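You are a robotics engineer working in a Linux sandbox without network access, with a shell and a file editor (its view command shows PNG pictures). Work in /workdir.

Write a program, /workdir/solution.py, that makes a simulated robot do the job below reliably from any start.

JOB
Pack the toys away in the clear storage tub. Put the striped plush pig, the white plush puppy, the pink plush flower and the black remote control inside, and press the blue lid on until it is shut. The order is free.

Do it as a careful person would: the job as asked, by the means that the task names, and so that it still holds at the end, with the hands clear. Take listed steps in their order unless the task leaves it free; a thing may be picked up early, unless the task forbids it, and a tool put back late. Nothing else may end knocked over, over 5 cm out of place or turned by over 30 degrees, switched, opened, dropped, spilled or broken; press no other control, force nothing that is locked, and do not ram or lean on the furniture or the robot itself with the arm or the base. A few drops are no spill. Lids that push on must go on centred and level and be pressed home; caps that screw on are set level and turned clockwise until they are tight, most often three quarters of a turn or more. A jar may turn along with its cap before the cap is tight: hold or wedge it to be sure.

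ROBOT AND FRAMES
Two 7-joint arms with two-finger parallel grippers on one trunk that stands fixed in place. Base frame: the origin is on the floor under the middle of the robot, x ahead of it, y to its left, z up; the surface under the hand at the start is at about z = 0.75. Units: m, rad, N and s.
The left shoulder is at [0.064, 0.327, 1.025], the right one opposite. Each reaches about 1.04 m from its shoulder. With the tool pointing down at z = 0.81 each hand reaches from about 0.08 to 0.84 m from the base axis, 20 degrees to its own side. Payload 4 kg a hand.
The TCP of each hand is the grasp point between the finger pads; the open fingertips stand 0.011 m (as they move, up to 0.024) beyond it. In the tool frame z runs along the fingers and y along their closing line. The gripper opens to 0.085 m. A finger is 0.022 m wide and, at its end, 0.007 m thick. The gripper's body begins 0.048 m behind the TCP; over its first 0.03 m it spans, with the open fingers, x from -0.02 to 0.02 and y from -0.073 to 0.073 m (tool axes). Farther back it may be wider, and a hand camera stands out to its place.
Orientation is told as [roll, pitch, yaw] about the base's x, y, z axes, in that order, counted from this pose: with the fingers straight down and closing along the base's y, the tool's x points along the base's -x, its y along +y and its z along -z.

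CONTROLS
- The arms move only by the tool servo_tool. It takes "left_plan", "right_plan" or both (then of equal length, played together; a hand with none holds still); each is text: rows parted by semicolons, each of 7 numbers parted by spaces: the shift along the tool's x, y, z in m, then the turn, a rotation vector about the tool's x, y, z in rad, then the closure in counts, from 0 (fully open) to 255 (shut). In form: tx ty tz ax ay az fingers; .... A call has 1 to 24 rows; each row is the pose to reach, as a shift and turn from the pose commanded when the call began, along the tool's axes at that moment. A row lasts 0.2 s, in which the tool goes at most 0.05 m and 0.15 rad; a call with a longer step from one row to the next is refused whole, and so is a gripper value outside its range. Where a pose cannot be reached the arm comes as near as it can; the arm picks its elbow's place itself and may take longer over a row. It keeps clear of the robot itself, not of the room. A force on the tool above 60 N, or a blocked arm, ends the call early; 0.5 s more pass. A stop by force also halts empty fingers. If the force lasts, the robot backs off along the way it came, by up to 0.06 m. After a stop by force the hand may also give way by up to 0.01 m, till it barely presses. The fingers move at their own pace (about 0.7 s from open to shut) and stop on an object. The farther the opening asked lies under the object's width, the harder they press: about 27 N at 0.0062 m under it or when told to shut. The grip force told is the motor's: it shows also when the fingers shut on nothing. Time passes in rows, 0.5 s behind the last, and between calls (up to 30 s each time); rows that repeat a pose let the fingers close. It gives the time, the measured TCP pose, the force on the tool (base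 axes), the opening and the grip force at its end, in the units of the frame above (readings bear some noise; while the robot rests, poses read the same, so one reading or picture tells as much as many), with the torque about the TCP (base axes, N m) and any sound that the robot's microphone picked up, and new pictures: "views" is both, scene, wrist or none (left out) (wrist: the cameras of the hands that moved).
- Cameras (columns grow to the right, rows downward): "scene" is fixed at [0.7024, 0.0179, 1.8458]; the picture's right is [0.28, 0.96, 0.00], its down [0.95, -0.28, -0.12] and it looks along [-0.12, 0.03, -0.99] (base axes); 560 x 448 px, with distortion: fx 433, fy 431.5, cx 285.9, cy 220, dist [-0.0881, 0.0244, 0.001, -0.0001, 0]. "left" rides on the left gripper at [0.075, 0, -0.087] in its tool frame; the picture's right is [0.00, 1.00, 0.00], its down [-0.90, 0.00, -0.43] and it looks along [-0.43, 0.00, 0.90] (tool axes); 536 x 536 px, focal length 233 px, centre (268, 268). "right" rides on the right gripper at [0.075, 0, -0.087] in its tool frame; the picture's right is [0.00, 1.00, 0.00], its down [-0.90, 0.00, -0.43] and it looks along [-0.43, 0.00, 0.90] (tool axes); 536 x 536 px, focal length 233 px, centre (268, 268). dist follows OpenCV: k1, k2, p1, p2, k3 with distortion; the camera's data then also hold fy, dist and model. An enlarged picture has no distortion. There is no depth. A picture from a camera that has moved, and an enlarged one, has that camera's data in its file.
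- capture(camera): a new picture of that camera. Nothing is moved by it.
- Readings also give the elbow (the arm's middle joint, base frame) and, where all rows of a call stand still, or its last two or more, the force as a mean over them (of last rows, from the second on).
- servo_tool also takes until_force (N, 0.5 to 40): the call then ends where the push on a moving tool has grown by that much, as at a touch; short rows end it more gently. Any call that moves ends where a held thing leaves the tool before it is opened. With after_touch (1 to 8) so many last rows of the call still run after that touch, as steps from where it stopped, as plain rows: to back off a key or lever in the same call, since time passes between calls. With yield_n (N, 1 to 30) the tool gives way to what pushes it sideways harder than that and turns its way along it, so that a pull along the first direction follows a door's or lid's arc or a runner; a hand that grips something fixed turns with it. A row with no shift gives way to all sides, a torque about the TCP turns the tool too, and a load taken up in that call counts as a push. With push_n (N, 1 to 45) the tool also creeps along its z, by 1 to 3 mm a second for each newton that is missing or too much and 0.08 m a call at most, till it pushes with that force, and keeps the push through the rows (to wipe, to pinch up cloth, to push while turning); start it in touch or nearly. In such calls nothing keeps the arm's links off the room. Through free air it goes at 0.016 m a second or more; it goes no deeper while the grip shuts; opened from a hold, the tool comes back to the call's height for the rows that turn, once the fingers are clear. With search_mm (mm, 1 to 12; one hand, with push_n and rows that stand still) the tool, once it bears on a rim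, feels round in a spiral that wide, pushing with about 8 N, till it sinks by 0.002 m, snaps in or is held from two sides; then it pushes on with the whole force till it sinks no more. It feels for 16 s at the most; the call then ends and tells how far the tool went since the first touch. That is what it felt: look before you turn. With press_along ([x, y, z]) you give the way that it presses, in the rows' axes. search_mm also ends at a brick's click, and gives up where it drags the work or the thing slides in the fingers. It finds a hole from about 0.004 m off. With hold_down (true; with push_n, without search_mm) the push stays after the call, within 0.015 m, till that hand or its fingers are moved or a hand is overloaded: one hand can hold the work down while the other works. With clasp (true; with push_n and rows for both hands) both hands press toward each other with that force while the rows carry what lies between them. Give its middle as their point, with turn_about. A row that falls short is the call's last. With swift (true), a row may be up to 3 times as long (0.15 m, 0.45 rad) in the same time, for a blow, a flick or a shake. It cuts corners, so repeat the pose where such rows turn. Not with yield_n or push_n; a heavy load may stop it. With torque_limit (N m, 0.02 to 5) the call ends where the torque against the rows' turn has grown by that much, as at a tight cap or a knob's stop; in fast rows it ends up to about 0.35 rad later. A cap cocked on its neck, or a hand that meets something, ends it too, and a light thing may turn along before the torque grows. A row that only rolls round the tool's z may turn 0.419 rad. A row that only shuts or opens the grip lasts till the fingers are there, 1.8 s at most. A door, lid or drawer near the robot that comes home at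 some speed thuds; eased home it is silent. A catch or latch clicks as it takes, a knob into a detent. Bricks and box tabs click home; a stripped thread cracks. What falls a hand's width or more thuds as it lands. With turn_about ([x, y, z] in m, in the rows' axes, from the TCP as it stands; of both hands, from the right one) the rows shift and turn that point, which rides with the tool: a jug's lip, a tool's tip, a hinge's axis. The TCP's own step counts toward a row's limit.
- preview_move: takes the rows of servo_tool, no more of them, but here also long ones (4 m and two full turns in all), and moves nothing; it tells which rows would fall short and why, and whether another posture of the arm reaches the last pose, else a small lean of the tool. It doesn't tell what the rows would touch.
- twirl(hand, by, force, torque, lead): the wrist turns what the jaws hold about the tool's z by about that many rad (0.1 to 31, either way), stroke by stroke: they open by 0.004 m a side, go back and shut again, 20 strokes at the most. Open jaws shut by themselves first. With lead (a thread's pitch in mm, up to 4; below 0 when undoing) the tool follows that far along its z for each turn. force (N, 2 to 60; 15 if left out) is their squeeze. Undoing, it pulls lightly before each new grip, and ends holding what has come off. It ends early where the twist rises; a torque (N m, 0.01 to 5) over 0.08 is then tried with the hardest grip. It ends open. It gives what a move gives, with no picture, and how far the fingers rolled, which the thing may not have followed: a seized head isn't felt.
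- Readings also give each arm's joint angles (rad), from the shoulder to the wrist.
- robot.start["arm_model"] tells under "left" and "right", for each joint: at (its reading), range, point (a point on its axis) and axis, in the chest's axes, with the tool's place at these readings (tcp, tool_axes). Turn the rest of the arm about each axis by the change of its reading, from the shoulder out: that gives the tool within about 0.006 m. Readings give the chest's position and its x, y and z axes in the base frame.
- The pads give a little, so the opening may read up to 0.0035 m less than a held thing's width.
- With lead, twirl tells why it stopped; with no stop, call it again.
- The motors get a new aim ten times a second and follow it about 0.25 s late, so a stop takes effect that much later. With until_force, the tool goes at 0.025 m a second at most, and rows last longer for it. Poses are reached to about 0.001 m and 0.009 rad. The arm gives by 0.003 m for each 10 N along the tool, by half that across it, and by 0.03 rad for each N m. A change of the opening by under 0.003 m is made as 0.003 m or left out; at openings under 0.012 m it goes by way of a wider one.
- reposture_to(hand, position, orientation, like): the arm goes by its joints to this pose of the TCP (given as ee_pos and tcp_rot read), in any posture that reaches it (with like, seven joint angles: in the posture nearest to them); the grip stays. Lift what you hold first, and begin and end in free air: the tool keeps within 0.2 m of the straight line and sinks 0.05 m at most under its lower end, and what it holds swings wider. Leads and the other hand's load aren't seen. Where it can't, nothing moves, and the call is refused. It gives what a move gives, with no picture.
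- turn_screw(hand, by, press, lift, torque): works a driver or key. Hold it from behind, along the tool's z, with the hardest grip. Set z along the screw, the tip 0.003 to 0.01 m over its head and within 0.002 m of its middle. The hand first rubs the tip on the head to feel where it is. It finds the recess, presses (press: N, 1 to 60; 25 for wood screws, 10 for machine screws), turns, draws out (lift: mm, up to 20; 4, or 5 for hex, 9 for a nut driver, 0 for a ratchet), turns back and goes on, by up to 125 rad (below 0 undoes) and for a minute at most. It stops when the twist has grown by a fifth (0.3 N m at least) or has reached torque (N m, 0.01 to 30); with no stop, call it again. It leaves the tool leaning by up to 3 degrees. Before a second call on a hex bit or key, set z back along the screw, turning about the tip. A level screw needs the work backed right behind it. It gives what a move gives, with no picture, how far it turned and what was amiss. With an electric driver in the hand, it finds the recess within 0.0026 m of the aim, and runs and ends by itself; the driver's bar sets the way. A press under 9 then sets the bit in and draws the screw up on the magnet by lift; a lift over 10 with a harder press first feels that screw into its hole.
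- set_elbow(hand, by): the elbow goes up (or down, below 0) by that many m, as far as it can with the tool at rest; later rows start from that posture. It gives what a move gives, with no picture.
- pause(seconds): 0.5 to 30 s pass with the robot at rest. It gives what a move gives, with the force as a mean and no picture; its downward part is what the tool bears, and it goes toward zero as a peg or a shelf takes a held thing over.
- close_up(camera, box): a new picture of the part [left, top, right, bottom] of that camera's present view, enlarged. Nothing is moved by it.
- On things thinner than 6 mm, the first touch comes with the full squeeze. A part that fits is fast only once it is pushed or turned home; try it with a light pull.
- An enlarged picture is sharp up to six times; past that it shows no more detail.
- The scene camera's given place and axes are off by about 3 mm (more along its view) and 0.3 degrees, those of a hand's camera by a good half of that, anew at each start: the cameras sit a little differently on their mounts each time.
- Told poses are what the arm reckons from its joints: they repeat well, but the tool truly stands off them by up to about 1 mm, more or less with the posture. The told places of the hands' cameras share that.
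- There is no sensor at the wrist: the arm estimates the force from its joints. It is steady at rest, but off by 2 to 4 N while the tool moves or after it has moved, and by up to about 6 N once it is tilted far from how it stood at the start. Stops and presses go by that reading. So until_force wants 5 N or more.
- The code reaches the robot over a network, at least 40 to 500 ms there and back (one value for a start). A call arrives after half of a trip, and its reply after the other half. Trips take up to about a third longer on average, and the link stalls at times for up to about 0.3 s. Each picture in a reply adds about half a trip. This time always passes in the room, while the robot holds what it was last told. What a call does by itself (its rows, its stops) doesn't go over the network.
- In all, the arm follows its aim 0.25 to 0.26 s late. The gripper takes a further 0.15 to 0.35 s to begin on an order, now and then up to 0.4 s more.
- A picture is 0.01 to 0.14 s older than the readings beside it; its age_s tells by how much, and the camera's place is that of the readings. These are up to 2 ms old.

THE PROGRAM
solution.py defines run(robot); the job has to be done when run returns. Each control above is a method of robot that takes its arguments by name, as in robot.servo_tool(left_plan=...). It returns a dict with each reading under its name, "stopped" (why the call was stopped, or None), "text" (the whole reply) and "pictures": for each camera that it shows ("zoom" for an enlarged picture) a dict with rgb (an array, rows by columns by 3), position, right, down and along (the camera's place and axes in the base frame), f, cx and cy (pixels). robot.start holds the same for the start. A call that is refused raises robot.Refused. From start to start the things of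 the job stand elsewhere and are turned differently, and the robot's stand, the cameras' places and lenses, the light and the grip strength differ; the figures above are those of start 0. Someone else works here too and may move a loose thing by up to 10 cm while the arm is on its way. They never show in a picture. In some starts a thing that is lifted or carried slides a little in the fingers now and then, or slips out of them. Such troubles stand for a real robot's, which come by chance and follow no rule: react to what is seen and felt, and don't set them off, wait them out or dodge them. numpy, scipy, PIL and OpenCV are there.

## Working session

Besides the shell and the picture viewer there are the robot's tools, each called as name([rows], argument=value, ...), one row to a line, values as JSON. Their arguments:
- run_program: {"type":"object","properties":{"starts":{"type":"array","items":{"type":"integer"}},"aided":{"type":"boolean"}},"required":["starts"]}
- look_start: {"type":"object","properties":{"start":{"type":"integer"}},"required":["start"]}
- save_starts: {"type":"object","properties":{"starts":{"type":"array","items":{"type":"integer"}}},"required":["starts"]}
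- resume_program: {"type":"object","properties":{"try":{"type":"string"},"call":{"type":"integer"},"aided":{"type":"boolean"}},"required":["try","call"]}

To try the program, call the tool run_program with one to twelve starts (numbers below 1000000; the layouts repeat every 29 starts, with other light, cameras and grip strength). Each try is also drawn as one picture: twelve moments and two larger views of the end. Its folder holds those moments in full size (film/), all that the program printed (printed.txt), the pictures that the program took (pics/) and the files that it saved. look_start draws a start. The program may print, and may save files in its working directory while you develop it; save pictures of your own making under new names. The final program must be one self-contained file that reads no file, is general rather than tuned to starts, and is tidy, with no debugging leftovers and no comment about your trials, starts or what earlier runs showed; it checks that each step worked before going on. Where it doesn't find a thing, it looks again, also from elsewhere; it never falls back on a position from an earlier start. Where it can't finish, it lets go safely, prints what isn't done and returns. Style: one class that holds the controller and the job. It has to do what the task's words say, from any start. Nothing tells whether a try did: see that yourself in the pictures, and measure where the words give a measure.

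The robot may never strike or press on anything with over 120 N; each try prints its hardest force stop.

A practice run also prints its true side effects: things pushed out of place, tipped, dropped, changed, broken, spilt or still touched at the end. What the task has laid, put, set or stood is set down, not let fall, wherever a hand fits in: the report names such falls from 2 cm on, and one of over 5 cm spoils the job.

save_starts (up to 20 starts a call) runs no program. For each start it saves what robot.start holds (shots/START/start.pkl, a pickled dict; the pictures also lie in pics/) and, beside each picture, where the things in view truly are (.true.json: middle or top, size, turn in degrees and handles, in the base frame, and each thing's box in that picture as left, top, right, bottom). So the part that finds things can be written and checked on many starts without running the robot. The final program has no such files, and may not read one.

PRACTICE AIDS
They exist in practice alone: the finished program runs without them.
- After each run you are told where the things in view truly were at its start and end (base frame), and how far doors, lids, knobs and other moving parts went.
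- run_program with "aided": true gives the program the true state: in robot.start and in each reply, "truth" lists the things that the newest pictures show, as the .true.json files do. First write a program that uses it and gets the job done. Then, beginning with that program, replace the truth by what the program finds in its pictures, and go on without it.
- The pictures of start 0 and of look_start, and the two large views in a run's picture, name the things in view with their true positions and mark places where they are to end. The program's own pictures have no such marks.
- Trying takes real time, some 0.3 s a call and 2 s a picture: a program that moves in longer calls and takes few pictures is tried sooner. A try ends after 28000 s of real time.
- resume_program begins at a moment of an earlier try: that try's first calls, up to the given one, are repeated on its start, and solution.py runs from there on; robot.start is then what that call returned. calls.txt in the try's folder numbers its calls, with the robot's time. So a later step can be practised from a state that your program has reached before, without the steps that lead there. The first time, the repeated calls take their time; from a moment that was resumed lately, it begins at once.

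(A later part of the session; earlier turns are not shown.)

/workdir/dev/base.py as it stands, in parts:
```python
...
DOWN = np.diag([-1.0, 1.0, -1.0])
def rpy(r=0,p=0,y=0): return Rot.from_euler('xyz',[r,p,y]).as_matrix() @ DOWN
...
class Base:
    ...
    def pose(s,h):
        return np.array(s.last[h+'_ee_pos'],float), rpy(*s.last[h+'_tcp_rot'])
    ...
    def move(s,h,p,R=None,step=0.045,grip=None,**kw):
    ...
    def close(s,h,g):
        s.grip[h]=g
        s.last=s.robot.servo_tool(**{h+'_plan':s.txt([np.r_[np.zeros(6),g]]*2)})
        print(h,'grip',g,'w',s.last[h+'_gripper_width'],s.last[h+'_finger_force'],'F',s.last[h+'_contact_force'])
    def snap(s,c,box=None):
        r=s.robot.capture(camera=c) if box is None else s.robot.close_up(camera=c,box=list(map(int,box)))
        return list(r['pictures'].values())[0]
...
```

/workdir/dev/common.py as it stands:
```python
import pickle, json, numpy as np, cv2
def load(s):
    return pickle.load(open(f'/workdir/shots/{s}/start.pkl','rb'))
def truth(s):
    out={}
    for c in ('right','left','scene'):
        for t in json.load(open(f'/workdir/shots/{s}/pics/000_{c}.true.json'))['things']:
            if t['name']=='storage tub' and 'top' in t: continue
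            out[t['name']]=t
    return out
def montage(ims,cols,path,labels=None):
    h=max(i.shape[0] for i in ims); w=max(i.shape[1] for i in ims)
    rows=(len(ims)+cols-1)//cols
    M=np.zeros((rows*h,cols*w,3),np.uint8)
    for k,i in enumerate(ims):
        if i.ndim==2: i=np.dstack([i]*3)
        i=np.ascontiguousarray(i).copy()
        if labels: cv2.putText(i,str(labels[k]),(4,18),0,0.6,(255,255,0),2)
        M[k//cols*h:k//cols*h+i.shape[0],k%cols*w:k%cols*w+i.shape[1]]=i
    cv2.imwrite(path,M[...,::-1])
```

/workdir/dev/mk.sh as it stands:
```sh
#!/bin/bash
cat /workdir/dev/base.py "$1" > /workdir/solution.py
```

run_program(starts=[0], aided=true)

```text
start 0: the program ran to its end; ended at 17 s after 20 calls; force stops 0; side effects: none; picture: runs/002_start0/film.png
truly, at the start (base frame, m): remote control middle [0.563, 0.327, 0.761], turned -70.0 degrees; storage tub top [0.82, 0.31, 0.753], turned -90.0 degrees; striped plush pig middle [0.5, -0.104, 0.776]; storage tub middle [0.82, 0.31, 0.802], turned -90.0 degrees; plush puppy middle [0.84, 0.081, 0.768]; plush flower middle [0.692, -0.049, 0.768]; drive stick middle [0.582, 0.287, 0.787], turned to -0.0 degrees (shut 0.0, open 25.0); light button middle [0.533, 0.354, 0.764], slid to -0.0 (shut 0.0, open 0.003); artificial plant middle [0.683, 0.084, 0.781], turned -129.0 degrees
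truly, at the end (base frame, m): remote control middle [0.563, 0.327, 0.761], turned -70.0 degrees; storage tub top [0.82, 0.31, 0.753], turned -90.0 degrees; striped plush pig middle [0.5, -0.104, 0.776]; storage tub middle [0.82, 0.31, 0.802], turned -90.0 degrees; plush puppy middle [0.84, 0.081, 0.768]; plush flower middle [0.692, -0.049, 0.768]; drive stick middle [0.582, 0.287, 0.787], turned to -0.0 degrees (shut 0.0, open 25.0); tub lid middle [0.8, -0.31, 0.755], turned -90.0 degrees; light button middle [0.533, 0.354, 0.764], slid to -0.0 (shut 0.0, open 0.003); artificial plant middle [0.683, 0.084, 0.781], turned -129.0 degrees; front wheels middle [0.95, 0.496, 0.781], turned to 6.0 degrees (shut 0.0, open 360.0); pink box lid middle [1.046, -0.365, 0.778], turned to -0.0 degrees (shut 0.0, open 115.0); pink box middle [1.048, -0.365, 0.761], turned -90.0 degrees; battery cover middle [0.95, 0.544, 0.794], turned -90.0 degrees; blue pencil case lid middle [1.051, -0.213, 0.774], turned to -0.0 degrees (shut 0.0, open 115.0); blue pencil case middle [1.053, -0.213, 0.759], turned -90.0 degrees
truly, parts that move: drive stick turns from 0 (shut) to 25 (open) degrees: -0 at the start, -0 to -0 on the way, -0 at the end; light button slides from 0 (shut) to 3 (open) mm: -0 at the start, -0 to -0 on the way, -0 at the end; pink box lid turns from 0 (shut) to 115 (open) degrees: -0 at the start, -0 to -0 on the way, -0 at the end; blue pencil case lid turns from 0 (shut) to 115 (open) degrees: -0 at the start, -0 to -0 on the way, -0 at the end; front wheels turns from 0 (shut) to 360 (open) degrees: 6 at the start, 6 to 6 on the way, 6 at the end
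4]}, {'name': 'plush puppy', 'centre': [0.84, 0.081, 0.768], 'corners': [[0.888, 0.116, 0.777], [0.764, 0.112, 0.761], [0.762, 0.06, 0.76], [0.884, 0.039, 0.776]], 'top_z': 0.794}, {'name': 'plush flower', 'centre': [0.692, -0.049, 0.768], 'corners': [[0.75, -0.055, 0.769], [0.701, 0.006, 0.769], [0.644, -0.068, 0.768], [0.696, -0.102, 0.765]], 'top_z': 0.786}, {'name': 'drive stick', 'centre': [0.582, 0.287, 0.787], 'moves': 'turns', 'axis': [0.94, 0.34, 0.0], 'pivot': [0.582, 0.287, 0.771], 'now': -0.0, 'shut_open': [0.0, 25.0]}, {'name': 'light button', 'centre': [0.533, 0.354, 0.764], 'moves': 'slides', 'axis': [0.94, 0.34, 0.0], 'now': -0.0, 'shut_open': [0.0, 0.003]}, {'name': 'artificial plant', 'centre': [0.683, 0.084, 0.781], 'size': [0.114, 0.075, 0.114], 'yaw': -129.0, 'tilt': 88, 'foot_top_z': [0.727, 0.834]}]
right to [ 0.62 -0.33  1.  ] at [ 0.6207 -0.3303  1.0005] ang err 0.005 F [-0.5, -0.6, -1.7] w 0.0852 None t 2.0 
time: 2.0
left_ee_pos: [0.3889, 0.2449, 1.1269]
left_tcp_rot: [0.0, -0.003, -0.002]
left_contact_force: [-0.2, 0.6, 1.0]
left_ft_torque: [-0.17, -0.08, -0.02]
left_gripper_width: 0.0852
left_finger_force: 0.0
left_joint angles: [2.218, -0.518, 1.318, 1.567, 0.508, 1.696, 2.278]
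left_elbow: [0.19, 0.4861, 1.393]
right_ee_pos: [0.6207, -0.3303, 1.0005]
right_tcp_rot: [0.003, 0.004, -0.002]
right_contact_force: [-0.5, -0.6, -1.7]
right_ft_torque: [0.12, 0.02, 0.21]
right_gripper_width: 0.0852
right_finger_force: 0.1
right_joint angles: [-0.18, 0.672, -0.361, 1.084, 0.22, 1.426, 2.998]
right_elbow: [0.315, -0.382, 1.3549]
right joints allow a turn about the tool's z of: [6.283, -0.175]
chest position: [-0.0, 0.0001, 1.0248]
chest axes: [[1.0, 0.0, 0.0], [0.0, 1.0, 0.0], [0.0, 0.0, 1.0]]
left to [0.5  0.33 0.95] at [0.5    0.3301 0.9501] ang err 0.003 F [0.9, -0.1, -0.2] w 0.0852 None t 3.9 
right to [ 0.7  -0.32  0.92] at [ 0.7001 -0.3195  0.9196] ang err 0.007 F [1.3, 1.0, -0.7] w 0.0852 None t 6.2 
right to [ 0.66 -0.32  0.8 ] at [ 0.6609 -0.3193  0.8001] ang err 0.009 F [2.6, -1.1, 0.6] w 0.0852 None t 8.3 
left to [0.54 0.33 0.86] at [0.5393 0.3306 0.8594] ang err 0.007 F [-0.5, -0.2, -0.1] w 0.0852 None t 10.2 
left to [0.54 0.33 0.95] at [0.5398 0.3295 0.9502] ang err 0.003 F [0.0, -0.1, -0.7] w 0.0852 None t 11.9 
left to [0.72 0.31 1.  ] at [0.7205 0.31   0.9997] ang err 0.006 F [-0.3, 0.7, -0.4] w 0.0852 None t 13.8 
left to [0.64 0.31 0.88] at [0.6404 0.3088 0.8805] ang err 0.004 F [1.0, -0.5, 0.2] w 0.0852 None t 16.5
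```

```bash
cd /workdir; ls runs/002_start0 runs/002_start0/pics; cat runs/002_start0/calls.txt | cut -c1-150; cat > dev/mont.py <<'E'
import sys; sys.path.insert(0,'/workdir/dev')
from common import *
out=sys.argv[1]; cols=int(sys.argv[2]); size=int(sys.argv[3]); fs=sys.argv[4:]
ims=[]
for f in fs:
    i=cv2.imread(f)[...,::-1]; k=size/max(i.shape[:2]); ims.append(cv2.resize(i,None,fx=k,fy=k,interpolation=cv2.INTER_AREA if k<1 else cv2.INTER_CUBIC))
montage(ims,cols,out,[f.split('/')[-1][:-4] for f in fs])
E
python3 dev/mont.py v/a.png 3 600 runs/002_start0/pics/*zoom*.png;  python3 dev/mont.py v/b.png 3 600 $(ls runs/002_start0/pics/*{left,right}.png | grep -v 000_)
```

```text
runs/002_start0:
calls.txt
film
film.png
pics
printed.txt
solution.py

runs/002_start0/pics:
000_left.json
000_left.png
000_right.json
000_right.png
000_scene.json
000_scene.png
003_left.json
003_left.png
004_scene.json
004_scene.png
005_zoom.json
005_zoom.png
006_zoom.json
006_zoom.png
007_zoom.json
007_zoom.png
009_right.json
009_right.png
011_right.json
011_right.png
012_zoom.json
012_zoom.png
015_left.json
015_left.png
016_zoom.json
016_zoom.png
019_left.json
019_left.png
022_left.json
022_left.png
1 2.0 s servo_tool
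2 3.9 s servo_tool
3 4.0 s capture
4 4.2 s capture
5 4.4 s close_up
6 4.7 s close_up
7 4.9 s close_up
8 6.2 s servo_tool
9 6.3 s capture
10 8.3 s servo_tool
11 8.5 s capture
12 8.7 s close_up
13 10.2 s servo_tool
14 10.3 s capture
15 10.5 s close_up
16 11.9 s servo_tool
17 13.8 s servo_tool
18 13.9 s capture
19 16.5 s servo_tool
20 16.6 s capture
```

View /workdir/v/a.png

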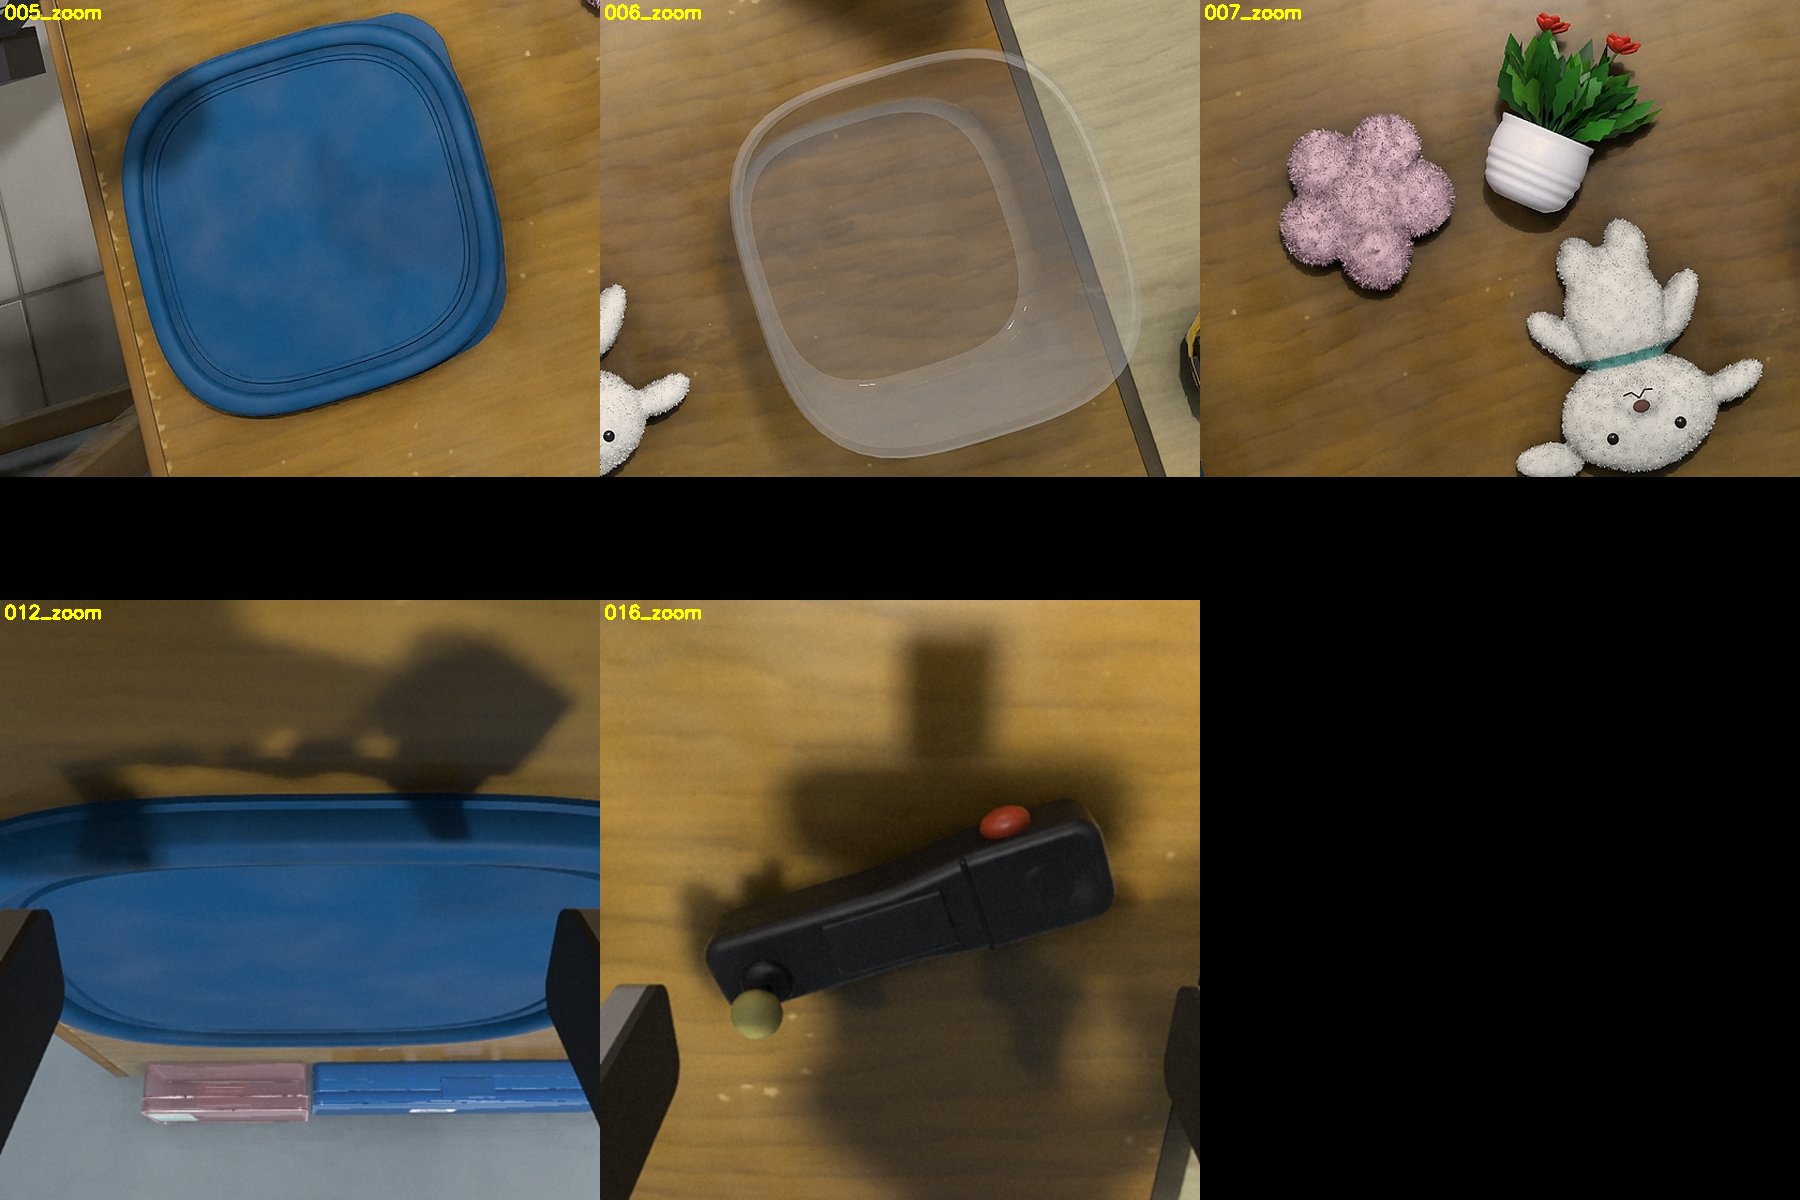

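View /workdir/v/b.png

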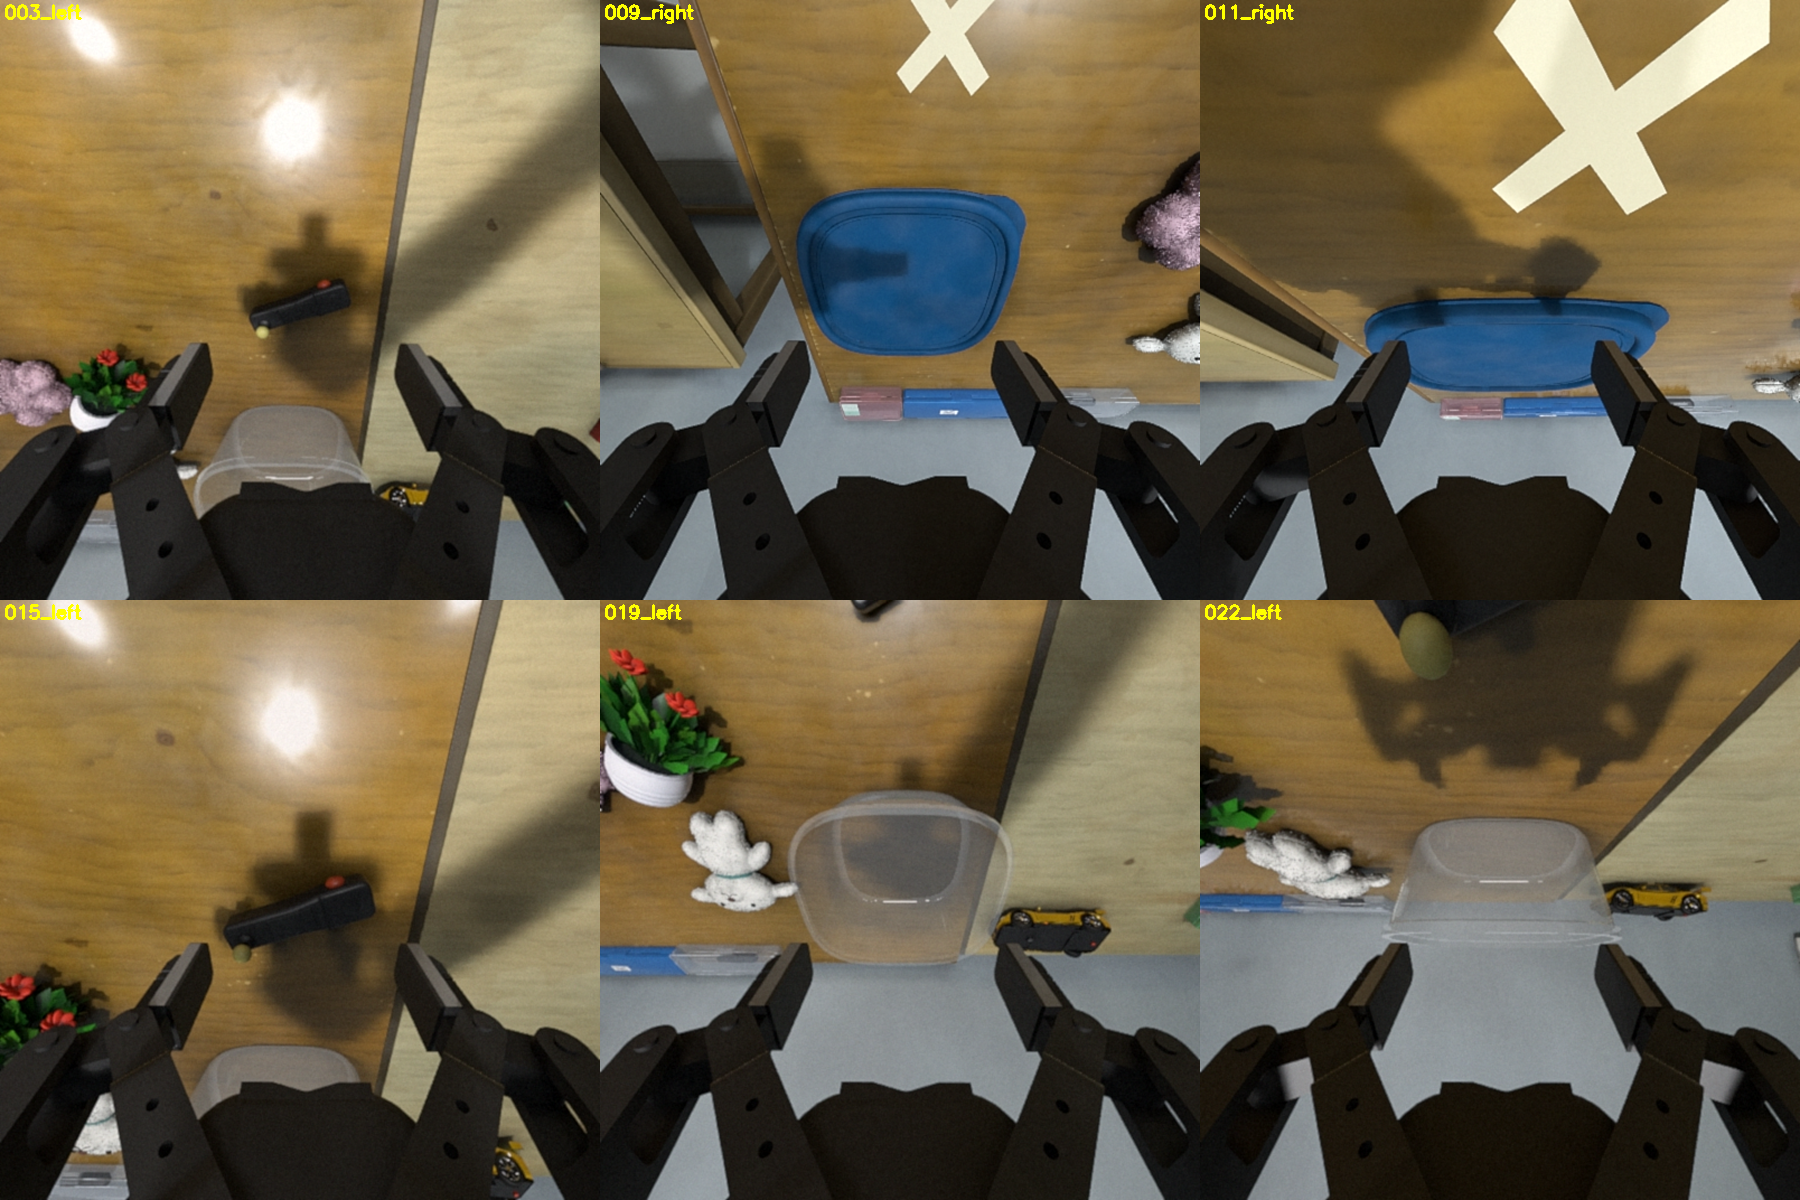

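```bash
cd /workdir/dev; cat > e2.py <<'E'
def run(robot):
    b=Base(robot)
    b.move('left',[0.4,0.4,1.1],rpy())
    b.move('right',[0.62,-0.31,0.85],rpy(0,0,np.pi/2),grip=255)
    r=robot.capture(camera='scene')
    for t in r['truth']:
        if 'lid' in t['name']: print(t)
    R=rpy(0,0,np.pi/2)
    for x in [0.66,0.676,0.68,0.684,0.688,0.692,0.696,0.70,0.704,0.708,0.712,0.716,0.72,0.724,0.73,0.75]:
        b.move('right',[x,-0.31,0.795],R)
        r=b.move('right',[x,-0.31,0.76],R,step=0.0016,until_force=6)
        print('   ',x,r['right_ee_pos'],r['right_contact_force'])
        b.move('right',[x,-0.31,0.795],R)
    print(r['text'])
    b.move('right',[0.70,-0.31,0.82],R,grip=130)
    b.snap('right')
    b.move('right',[0.70,-0.31,0.785],R)
    b.move('right',[0.70,-0.31,0.76],R,step=0.0016,until_force=6)
    p,_=b.pose('right')
    b.move('right',p+[0,0,0.003],R)
    b.close('right',255)
    b.snap('right')
    b.move('right',p+[0,0,0.02],R,step=0.004)
    b.snap('right')
    b.move('right',p+[0,0,0.12],R,step=0.01)
    b.snap('right')
    r=robot.capture(camera='scene')
    for t in r['truth']:
        if 'lid' in t['name']: print(t)
E
./mk.sh e2.py
```

```text
(no output)
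```

run_program(starts=[0], aided=true)

```text
start 0: the program ran to its end; ended at 155 s after 148 calls; force stops 0; side effects: none; picture: runs/003_start0/film.png
truly, at the start (base frame, m): remote control middle [0.563, 0.327, 0.761], turned -70.0 degrees; storage tub top [0.82, 0.31, 0.753], turned -90.0 degrees; striped plush pig middle [0.5, -0.104, 0.776]; storage tub middle [0.82, 0.31, 0.802], turned -90.0 degrees; plush puppy middle [0.84, 0.081, 0.768]; plush flower middle [0.692, -0.049, 0.768]; drive stick middle [0.582, 0.287, 0.787], turned to -0.0 degrees (shut 0.0, open 25.0); light button middle [0.533, 0.354, 0.764], slid to -0.0 (shut 0.0, open 0.003); artificial plant middle [0.683, 0.084, 0.781], turned -129.0 degrees
truly, at the end (base frame, m): remote control middle [0.563, 0.327, 0.761], turned -70.0 degrees; storage tub top [0.82, 0.31, 0.753], turned -90.0 degrees; striped plush pig middle [0.5, -0.104, 0.776]; storage tub middle [0.82, 0.31, 0.802], turned -90.0 degrees; plush puppy middle [0.84, 0.081, 0.768]; plush flower middle [0.692, -0.049, 0.768]; tub lid middle [0.8, -0.31, 0.755], turned -90.0 degrees; drive stick middle [0.582, 0.287, 0.787], turned to -0.0 degrees (shut 0.0, open 25.0); artificial plant middle [0.683, 0.084, 0.781], turned -129.0 degrees
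truly, parts that move: drive stick turns from 0 (shut) to 25 (open) degrees: -0 at the start, -0 to -0 on the way, -0 at the end; light button slides from 0 (shut) to 3 (open) mm: -0 at the start, -0 to -0 on the way, -0 at the end
0.0 None t 125.6 
right to [ 0.73 -0.31  0.76] at [ 0.5664 -0.3425  0.8321] ang err 0.762 F [2.3, 0.1, 0.5] w 0.0 None t 132.3 
    0.73 [0.5664, -0.3425, 0.8321] [2.3, 0.1, 0.5]
right to [ 0.73  -0.31   0.795] at [ 0.5663 -0.3424  0.832 ] ang err 0.762 F [2.4, 0.1, 0.5] w 0.0 None t 133.1 
right to [ 0.75  -0.31   0.795] at [ 0.5663 -0.3424  0.832 ] ang err 0.762 F [2.4, 0.1, 0.5] w 0.0 None t 134.0 
right to [ 0.75 -0.31  0.76] at [ 0.5681 -0.3472  0.8304] ang err 0.773 F [2.1, 0.5, 0.3] w 0.0 None t 140.4 
    0.75 [0.5681, -0.3472, 0.8304] [2.1, 0.5, 0.3]
right to [ 0.75  -0.31   0.795] at [ 0.5681 -0.346   0.8302] ang err 0.779 F [2.1, -1.4, -0.3] w 0.0 None t 141.3 
time: 140.4
left_ee_pos: [0.3994, 0.4001, 1.0999]
left_tcp_rot: [0.002, -0.003, -0.002]
left_contact_force: [-2.1, -0.1, -0.8]
left_ft_torque: [0.05, -0.28, 0.11]
left_gripper_width: 0.0852
left_finger_force: 0.0
left_joint angles: [1.89, -0.726, 1.201, 1.628, 0.686, 1.766, 2.503]
left_elbow: [0.155, 0.588, 1.3431]
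right_ee_pos: [0.5681, -0.3472, 0.8304]
right_tcp_rot: [0.081, 0.084, 0.81]
right_contact_force: [2.1, 0.5, 0.3]
right_ft_torque: [-0.13, 0.51, 0.13]
right_gripper_width: 0.0
right_finger_force: 19.7
right_joint angles: [-0.545, 1.62, -1.984, 1.422, 1.595, 2.049, 3.067]
right_elbow: [0.4121, -0.56, 1.0098]
right hand out of reach, approached as far as the arm can: row 2 (row 2: joint 6, 7 at its end (1 is at the shoulder); short by 0.003 m and 0.017 rad)
right joints allow a turn about the tool's z of: [6.109, 0.0]
chest position: [-0.0, 0.0001, 1.0248]
chest axes: [[1.0, 0.0, 0.0], [0.0, 1.0, 0.0], [0.0, 0.0, 1.0]]
right to [ 0.7  -0.31  0.82] at [ 0.5681 -0.346   0.8303] ang err 0.779 F [2.1, -1.4, -0.3] w 0.042 None t 142.7 
right to [ 0.7   -0.31   0.785] at [ 0.5681 -0.346   0.8303] ang err 0.779 F [2.2, -1.5, -0.4] w 0.042 None t 143.7 
right to [ 0.7  -0.31  0.76] at [ 0.5677 -0.3523  0.8285] ang err 0.799 F [1.9, 1.0, -0.8] w 0.042 None t 150.0 
right to [ 0.5677 -0.3523  0.8315] at [ 0.5677 -0.3522  0.8285] ang err 0.799 F [1.8, 1.0, -0.8] w 0.042 None t 150.8 
right grip 255 w 0.0 21.9 F [1.8, 0.1, -0.1]
right to [ 0.5677 -0.3523  0.8485] at [ 0.5676 -0.3522  0.8284] ang err 0.799 F [1.8, 0.0, -0.1] w 0.0 None t 153.6 
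right to [ 0.5677 -0.3523  0.9485] at [ 0.5666 -0.3517  0.8294] ang err 0.790 F [1.5, 0.3, -1.0] w 0.0 None t 154.6 
{'name': 'tub lid', 'centre': [0.8, -0.31, 0.755], 'size': [0.233, 0.233, 0.011], 'yaw': -90.0, 'tilt': 0, 'foot_top_z': [0.75, 0.761]}
```

```bash
cd /workdir/dev; cat >> base.py <<'E'
class Arm:
    def __init__(s, start, h):
        m=start['arm_model'][h]
        C=np.array(start['chest axes']).T; o=np.array(start['chest position'])
        s.at=np.array(m['at']); s.lim=np.array(m['range'])
        s.pt=np.array(m['point'])@C.T+o; s.ax=np.array(m['axis'])@C.T; s.ax/=np.linalg.norm(s.ax,axis=1)[:,None]
        s.tcp=C@np.array(m['tcp'])+o; s.R=Rot.from_matrix(C@np.array(m['tool_axes']).T).as_matrix()
        s.K=np.array([[[0,-z,y],[z,0,-x],[-y,x,0]] for x,y,z in s.ax]); s.K2=s.K@s.K
    def fk(s,q):
        d=q-s.at
        Rs=np.eye(3)+np.sin(d)[:,None,None]*s.K+(1-np.cos(d))[:,None,None]*s.K2
        R=np.eye(3); t=np.zeros(3); P=[];A=[]
        for i in range(7):
            p=R@s.pt[i]+t; P.append(p); A.append(R@s.ax[i])
            R=R@Rs[i]; t=p-R@s.pt[i]
        return R@s.tcp+t,R@s.R,np.array(P),np.array(A)
    def ik(s,p,R,q,margin=0.08,n=60,rest=None):
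        q=np.array(q,float); lo,hi=s.lim[:,0]+margin,s.lim[:,1]-margin
        for i in range(n):
            t,Q,P,A=s.fk(q)
            e=np.r_[p-t,0.3*cv2.Rodrigues(R@Q.T)[0].ravel()]
            err=np.linalg.norm(e)
            if err<2e-4 and (rest is None or i>15): break
            J=np.vstack([np.cross(A,t-P).T,0.3*A.T])
            Jp=J.T@np.linalg.inv(J@J.T+4e-4*np.eye(6))
            dq=Jp@e
            if rest is not None and i<=12: dq+=(np.eye(7)-Jp@J)@(0.3*(rest-q))
            q=np.clip(q+dq*min(1,0.4/np.abs(dq).max()),lo,hi)
        return q,err
E
python3 -c "
from common import *
from base import *
for s in range(20):
  st=load(s); print(s,st['left_ee_pos'],st['left_tcp_rot'],st['left_joint angles'],st['right_ee_pos'],st['right_joint angles'],st['chest position'])
st=load(0); a=Arm(st,'right')
print(a.fk(np.array([-0.18, 0.672, -0.361, 1.084, 0.22, 1.426, 2.998]))[:3])
print(a.fk(np.array([-0.545, 1.62, -1.984, 1.422, 1.595, 2.049, 3.067]))[:3])
print(a.fk(np.zeros(7)))
a=Arm(st,'left');print(a.fk(np.zeros(7)))
"
```

```text
0 [0.3889, 0.2448, 1.127] [0.0, -0.003, -0.002] [2.218, -0.518, 1.319, 1.567, 0.508, 1.696, 2.278] [0.4449, -0.1169, 1.0816] [0.197, 0.346, -0.45, 1.36, 0.148, 1.471, 2.503] [-0.0, 0.0001, 1.0248]
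1 [0.3802, 0.2588, 1.1722] [0.0, -0.004, 0.0] [-0.026, 0.044, -0.257, 1.412, 0.012, 1.684, 2.913] [0.4464, -0.1093, 1.1056] [0.225, 0.351, -0.443, 1.274, 0.148, 1.55, 2.496] [0.0001, 0.0, 1.0248]
2 [0.4577, 0.2933, 1.0847] [0.0, 0.0, 0.0] [-0.501, 0.3, -0.806, 1.475, 0.216, 1.457, 2.834] [0.4448, -0.1159, 1.068] [0.127, 0.365, -0.559, 1.396, 0.192, 1.433, 2.459] [0.0, 0.0001, 1.0249]
3 [0.385, 0.2516, 1.1375] [0.0, 0.0, 0.0] [0.066, 0.052, -0.178, 1.511, 0.009, 1.578, 2.897] [0.4338, -0.1503, 1.1376] [-0.007, 0.305, -0.663, 1.267, 0.188, 1.632, 2.52] [-0.0001, 0.0002, 1.0247]
4 [0.3831, 0.2545, 1.1411] [0.0, 0.0, 0.0] [-0.391, 0.073, -0.668, 1.496, 0.045, 1.588, 2.866] [0.3692, -0.0695, 1.1685] [0.698, 0.223, 0.002, 1.211, 0.0, 1.707, 2.445] [-0.0, -0.0001, 1.0248]
5 [0.3995, 0.2266, 1.1307] [0.0, -0.002, -0.002] [-0.698, 0.33, -1.374, 1.459, 0.325, 1.613, 2.492] [0.3736, -0.0444, 1.1396] [0.73, 0.265, -0.009, 1.248, 0.002, 1.628, 2.403] [-0.0001, 0.0001, 1.0249]
6 [0.4122, 0.3545, 1.1462] [-0.001, 0.0, 0.0] [1.091, 0.365, 1.684, 1.47, -0.367, 1.707, -2.592] [0.3744, -0.036, 1.0979] [0.747, 0.281, -0.002, 1.358, 0.0, 1.503, 2.393] [-0.0001, 0.0001, 1.0247]
7 [0.3939, 0.2373, 1.1454] [0.0, 0.0, 0.0] [0.099, 0.084, -0.187, 1.456, 0.016, 1.604, 2.857] [0.3752, -0.0333, 1.0452] [0.665, 0.311, -0.122, 1.491, 0.038, 1.342, 2.353] [0.0001, 0.0001, 1.0249]
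8 [0.4609, 0.2878, 1.0943] [0.0, -0.002, -0.001] [-0.679, 0.438, -1.211, 1.431, 0.41, 1.548, 2.634] [0.4301, -0.1623, 1.1071] [-0.009, 0.272, -0.59, 1.393, 0.15, 1.522, 2.571] [-0.0002, -0.0, 1.0248]
9 [0.4174, 0.3481, 1.1533] [0.0, 0.0, 0.0] [1.077, 0.326, 1.597, 1.433, -0.33, 1.71, -2.667] [0.3734, -0.0453, 1.1425] [0.787, 0.262, 0.077, 1.243, -0.023, 1.635, 2.428] [-0.0002, -0.0001, 1.0248]
10 [0.4236, 0.1787, 1.1167] [0.0, 0.0, 0.0] [-0.044, 0.234, -0.572, 1.403, 0.126, 1.541, 2.623] [0.4222, -0.1827, 1.1177] [-0.257, 0.279, -0.871, 1.403, 0.213, 1.553, 2.543] [-0.0001, -0.0001, 1.0249]
11 [0.4312, 0.3313, 1.068] [0.0, -0.002, 0.0] [2.115, -0.689, 1.37, 1.653, 0.675, 1.634, 2.389] [0.3744, -0.0368, 1.0933] [0.756, 0.281, 0.012, 1.374, -0.003, 1.489, 2.398] [-0.0001, 0.0001, 1.0249]
12 [0.3829, 0.2551, 1.1409] [0.0, -0.002, 0.0] [2.054, -0.335, 1.417, 1.543, 0.333, 1.646, 2.522] [0.454, -0.0746, 1.1174] [0.394, 0.394, -0.293, 1.154, 0.11, 1.607, 2.478] [0.0002, -0.0001, 1.0249]
13 [0.4841, 0.2469, 1.0752] [0.0, -0.002, 0.0] [-0.429, 0.442, -0.976, 1.396, 0.363, 1.491, 2.615] [0.3572, -0.1199, 1.1499] [0.55, 0.12, -0.073, 1.396, 0.01, 1.625, 2.519] [-0.0001, 0.0001, 1.0247]
14 [0.3494, 0.2993, 1.1545] [0.0, 0.002, -0.002] [2.009, -0.606, 1.035, 1.587, 0.532, 1.852, 2.243] [0.371, -0.0603, 1.1426] [0.696, 0.236, -0.017, 1.279, 0.003, 1.628, 2.428] [-0.0, 0.0, 1.0249]
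15 [0.4523, 0.3017, 1.1128] [-0.009, 0.002, 0.002] [2.255, -0.627, 1.459, 1.457, 0.623, 1.724, 2.429] [0.3617, -0.1004, 1.1672] [0.651, 0.161, 0.005, 1.295, -0.002, 1.688, 2.498] [-0.0, 0.0001, 1.0248]
16 [0.3964, 0.2329, 1.1623] [0.0, 0.0, 0.0] [-0.405, 0.148, -0.815, 1.374, 0.108, 1.663, 2.749] [0.3663, -0.0852, 1.1374] [0.668, 0.187, -0.002, 1.358, 0.0, 1.599, 2.47] [-0.0, -0.0001, 1.025]
17 [0.4471, 0.3091, 1.0777] [0.002, 0.0, 0.0] [2.211, -0.644, 1.464, 1.578, 0.644, 1.63, 2.412] [0.367, -0.0838, 1.1395] [0.663, 0.192, -0.014, 1.344, 0.003, 1.609, 2.464] [0.0001, 0.0, 1.0249]
18 [0.4483, 0.3865, 1.1546] [0.0, 0.0, 0.0] [0.766, 0.372, 1.401, 1.328, -0.372, 1.737, -2.583] [0.4553, -0.0644, 1.0915] [0.421, 0.412, -0.276, 1.206, 0.11, 1.536, 2.463] [-0.0002, 0.0001, 1.0247]
19 [0.4069, 0.2143, 1.1164] [0.0, 0.0, 0.0] [-0.529, 0.267, -1.112, 1.475, 0.239, 1.546, 2.566] [0.3648, -0.0919, 1.1542] [0.654, 0.176, -0.007, 1.318, 0.0, 1.648, 2.48] [-0.0001, -0.0001, 1.0248]
(array([ 0.62041103, -0.33085518,  1.0005991 ]), array([[-0.99998176,  0.00322228, -0.00510843],
       [ 0.00320414,  0.99998854,  0.00355689],
       [ 0.00511983,  0.00354046, -0.99998063]]), array([[ 0.059934  , -0.329912  ,  0.8964    ],
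       [ 0.05900714, -0.335245  ,  1.0248    ],
       [ 0.18674098, -0.36492728,  1.189443  ],
       [ 0.31493462, -0.38223118,  1.35545019],
       [ 0.51831177, -0.34710084,  1.32581967],
       [ 0.62194214, -0.33218675,  1.31009279],
       [ 0.62108063, -0.3313604 ,  1.14269666]]))
(array([ 0.56785469, -0.34748166,  0.83068484]), array([[-0.68631807, -0.71817162, -0.11487836],
       [-0.72259598,  0.69125635, -0.00443962],
       [ 0.0825988 ,  0.07996365, -0.99336965]]), array([[ 0.059934  , -0.329912  ,  0.8964    ],
       [ 0.05716459, -0.33456284,  1.0248    ],
       [ 0.23356686, -0.44892762,  1.01444501],
       [ 0.4121427 , -0.5602001 ,  1.00991473],
       [ 0.53878962, -0.41922159,  1.09686294],
       [ 0.60353061, -0.34631422,  1.13811993],
       [ 0.58414023, -0.34689145,  0.97184735]]))
(array([ 0.06011286, -0.32852912,  2.06933199]), array([[-9.99999990e-01,  3.53639717e-05,  1.40505554e-04],
       [-3.53653053e-05, -9.99999999e-01, -9.48848708e-06],
       [ 1.40505219e-04, -9.49345600e-06,  9.99999990e-01]]), array([[ 0.059934  , -0.329912  ,  0.8964    ],
       [ 0.05997688, -0.33532478,  1.0248    ],
       [ 0.05998311, -0.34163996,  1.23519109],
       [ 0.06000648, -0.33529107,  1.44555057],
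       [ 0.0600507 , -0.32895178,  1.65395926],
       [ 0.0600391 , -0.32875601,  1.75983174],
       [ 0.06003658, -0.3285278 ,  1.92723197]]), array([[ 0.00000000e+00,  0.00000000e+00,  1.00000000e+00],
       [ 1.48163190e-04,  9.99999989e-01,  0.00000000e+00],
       [-2.48217226e-05,  3.52854719e-05, -9.99999999e-01],
       [ 1.20376935e-04,  9.99999993e-01, -4.74218021e-06],
       [-7.17394134e-05,  2.02581439e-06, -9.99999997e-01],
       [ 5.34675894e-05,  9.99999998e-01, -3.61282813e-05],
       [-1.40505505e-04,  8.71848813e-06, -9.99999990e-01]]))
(array([0.06023668, 0.32872774, 2.06934926]), array([[-9.99999918e-01, -2.98067163e-04,  2.72500555e-04],
       [ 2.98065947e-04, -9.99999956e-01, -4.50521854e-06],
       [ 2.72501886e-04, -4.42399504e-06,  9.99999963e-01]]), array([[0.060066  , 0.330088  , 0.8964    ],
       [0.06002744, 0.3354479 , 1.0248    ],
       [0.0601167 , 0.3418606 , 1.23517528],
       [0.06012195, 0.33548523, 1.44552719],
       [0.06017248, 0.3291315 , 1.65391294],
       [0.06014581, 0.3289846 , 1.759848  ],
       [0.06015245, 0.32877182, 1.92734838]]), array([[ 0.00000000e+00,  0.00000000e+00, -1.00000000e+00],
       [ 2.57269631e-04,  9.99999967e-01,  0.00000000e+00],
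       [ 9.77025535e-05, -2.22432123e-05,  9.99999995e-01],
       [ 2.16357337e-04,  9.99999976e-01, -2.44893048e-05],
       [ 1.95921927e-04, -1.85593496e-05,  9.99999981e-01],
       [ 2.03741212e-04,  9.99999979e-01,  9.69778558e-07],
       [ 2.72340239e-04, -5.78516866e-06,  9.99999963e-01]]))
```

View /workdir/runs/003_start0/film.png

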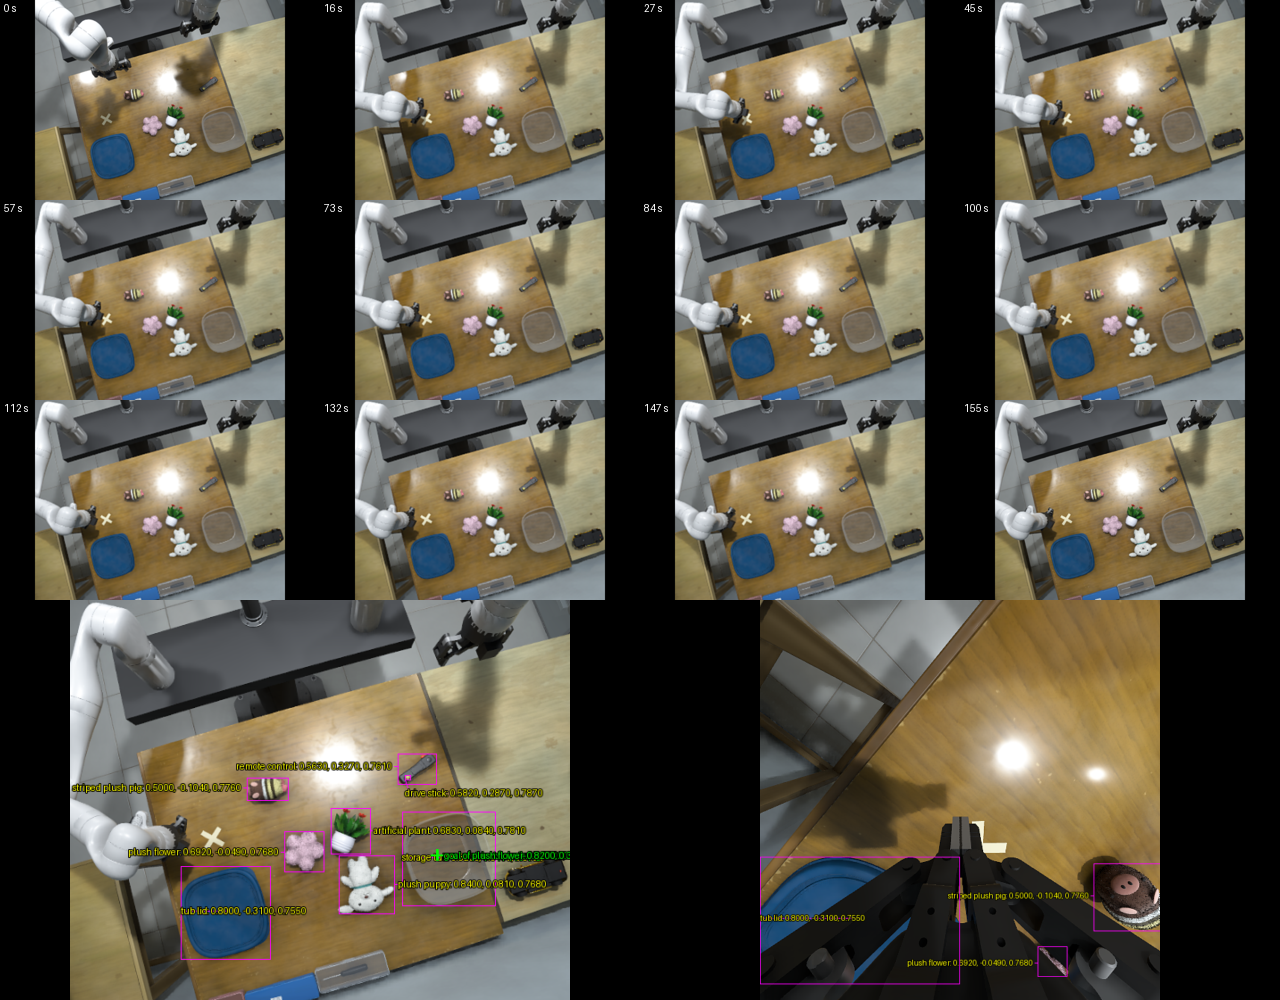

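```bash
cd /workdir/dev; cat >> base.py <<'E'
def euler(R): return [float(v) for v in Rot.from_matrix(R@DOWN.T).as_euler('xyz')]
def nominal(arm,p,R):
    az=np.arctan2(p[1]-arm.pt[0][1],p[0]-arm.pt[0][0])*arm.ax[0][2]
    best=None
    for q7 in (-2,0,2):
        q0=np.array([az,0.6,0,1.2,0,1.3,q7])
        q,e=arm.ik(np.array(p,float),R,q0,rest=None)
        c=e*1000+abs(q[2])+abs(q[4])
        if best is None or c<best[0]: best=(c,q,e)
    return best[1:]
def repost(b,h,p,R):
    q,e=nominal(Arm(b.robot.start,h),p,R)
    b.last=b.robot.reposture_to(hand=h,position=[float(v) for v in p],orientation=euler(R),like=[float(v) for v in q])
    print('repost',h,np.round(q,2),e,b.last[h+'_joint angles'],b.last[h+'_ee_pos'],b.last['time'],b.last['stopped'])
E
cat > e2.py <<'E'
def run(robot):
    b=Base(robot)
    repost(b,'left',[0.4,0.4,1.1],rpy(0,0,np.pi/2))
    R=rpy(0,0,-np.pi/2)
    repost(b,'right',[0.6,-0.31,1.0],R)
    b.move('right',[0.62,-0.31,0.85],R,grip=255)
    for x in [0.66,0.676,0.68,0.684,0.688,0.692,0.696,0.70,0.704,0.708,0.712,0.716,0.72,0.724,0.73,0.75]:
        b.move('right',[x,-0.31,0.795],R)
        r=b.move('right',[x,-0.31,0.76],R,step=0.0016,until_force=6)
        print('PROBE   ',x,r['right_ee_pos'],r['right_contact_force'])
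        b.move('right',[x,-0.31,0.795],R)
    print(r['text'])
    b.move('right',[0.70,-0.31,0.82],R,grip=130)
    b.snap('right')
    b.move('right',[0.70,-0.31,0.785],R)
    b.move('right',[0.70,-0.31,0.76],R,step=0.0016,until_force=6)
    p,_=b.pose('right')
    b.move('right',p+[0,0,0.003],R)
    b.close('right',255)
    b.snap('right')
    b.move('right',p+[0,0,0.02],R,step=0.004)
    b.snap('right')
    b.move('right',p+[0,0,0.12],R,step=0.01)
    b.snap('right')
    r=robot.capture(camera='scene')
    for t in r['truth']:
        if 'lid' in t['name']: print(t)
E
./mk.sh e2.py
```

```text
(no output)
```

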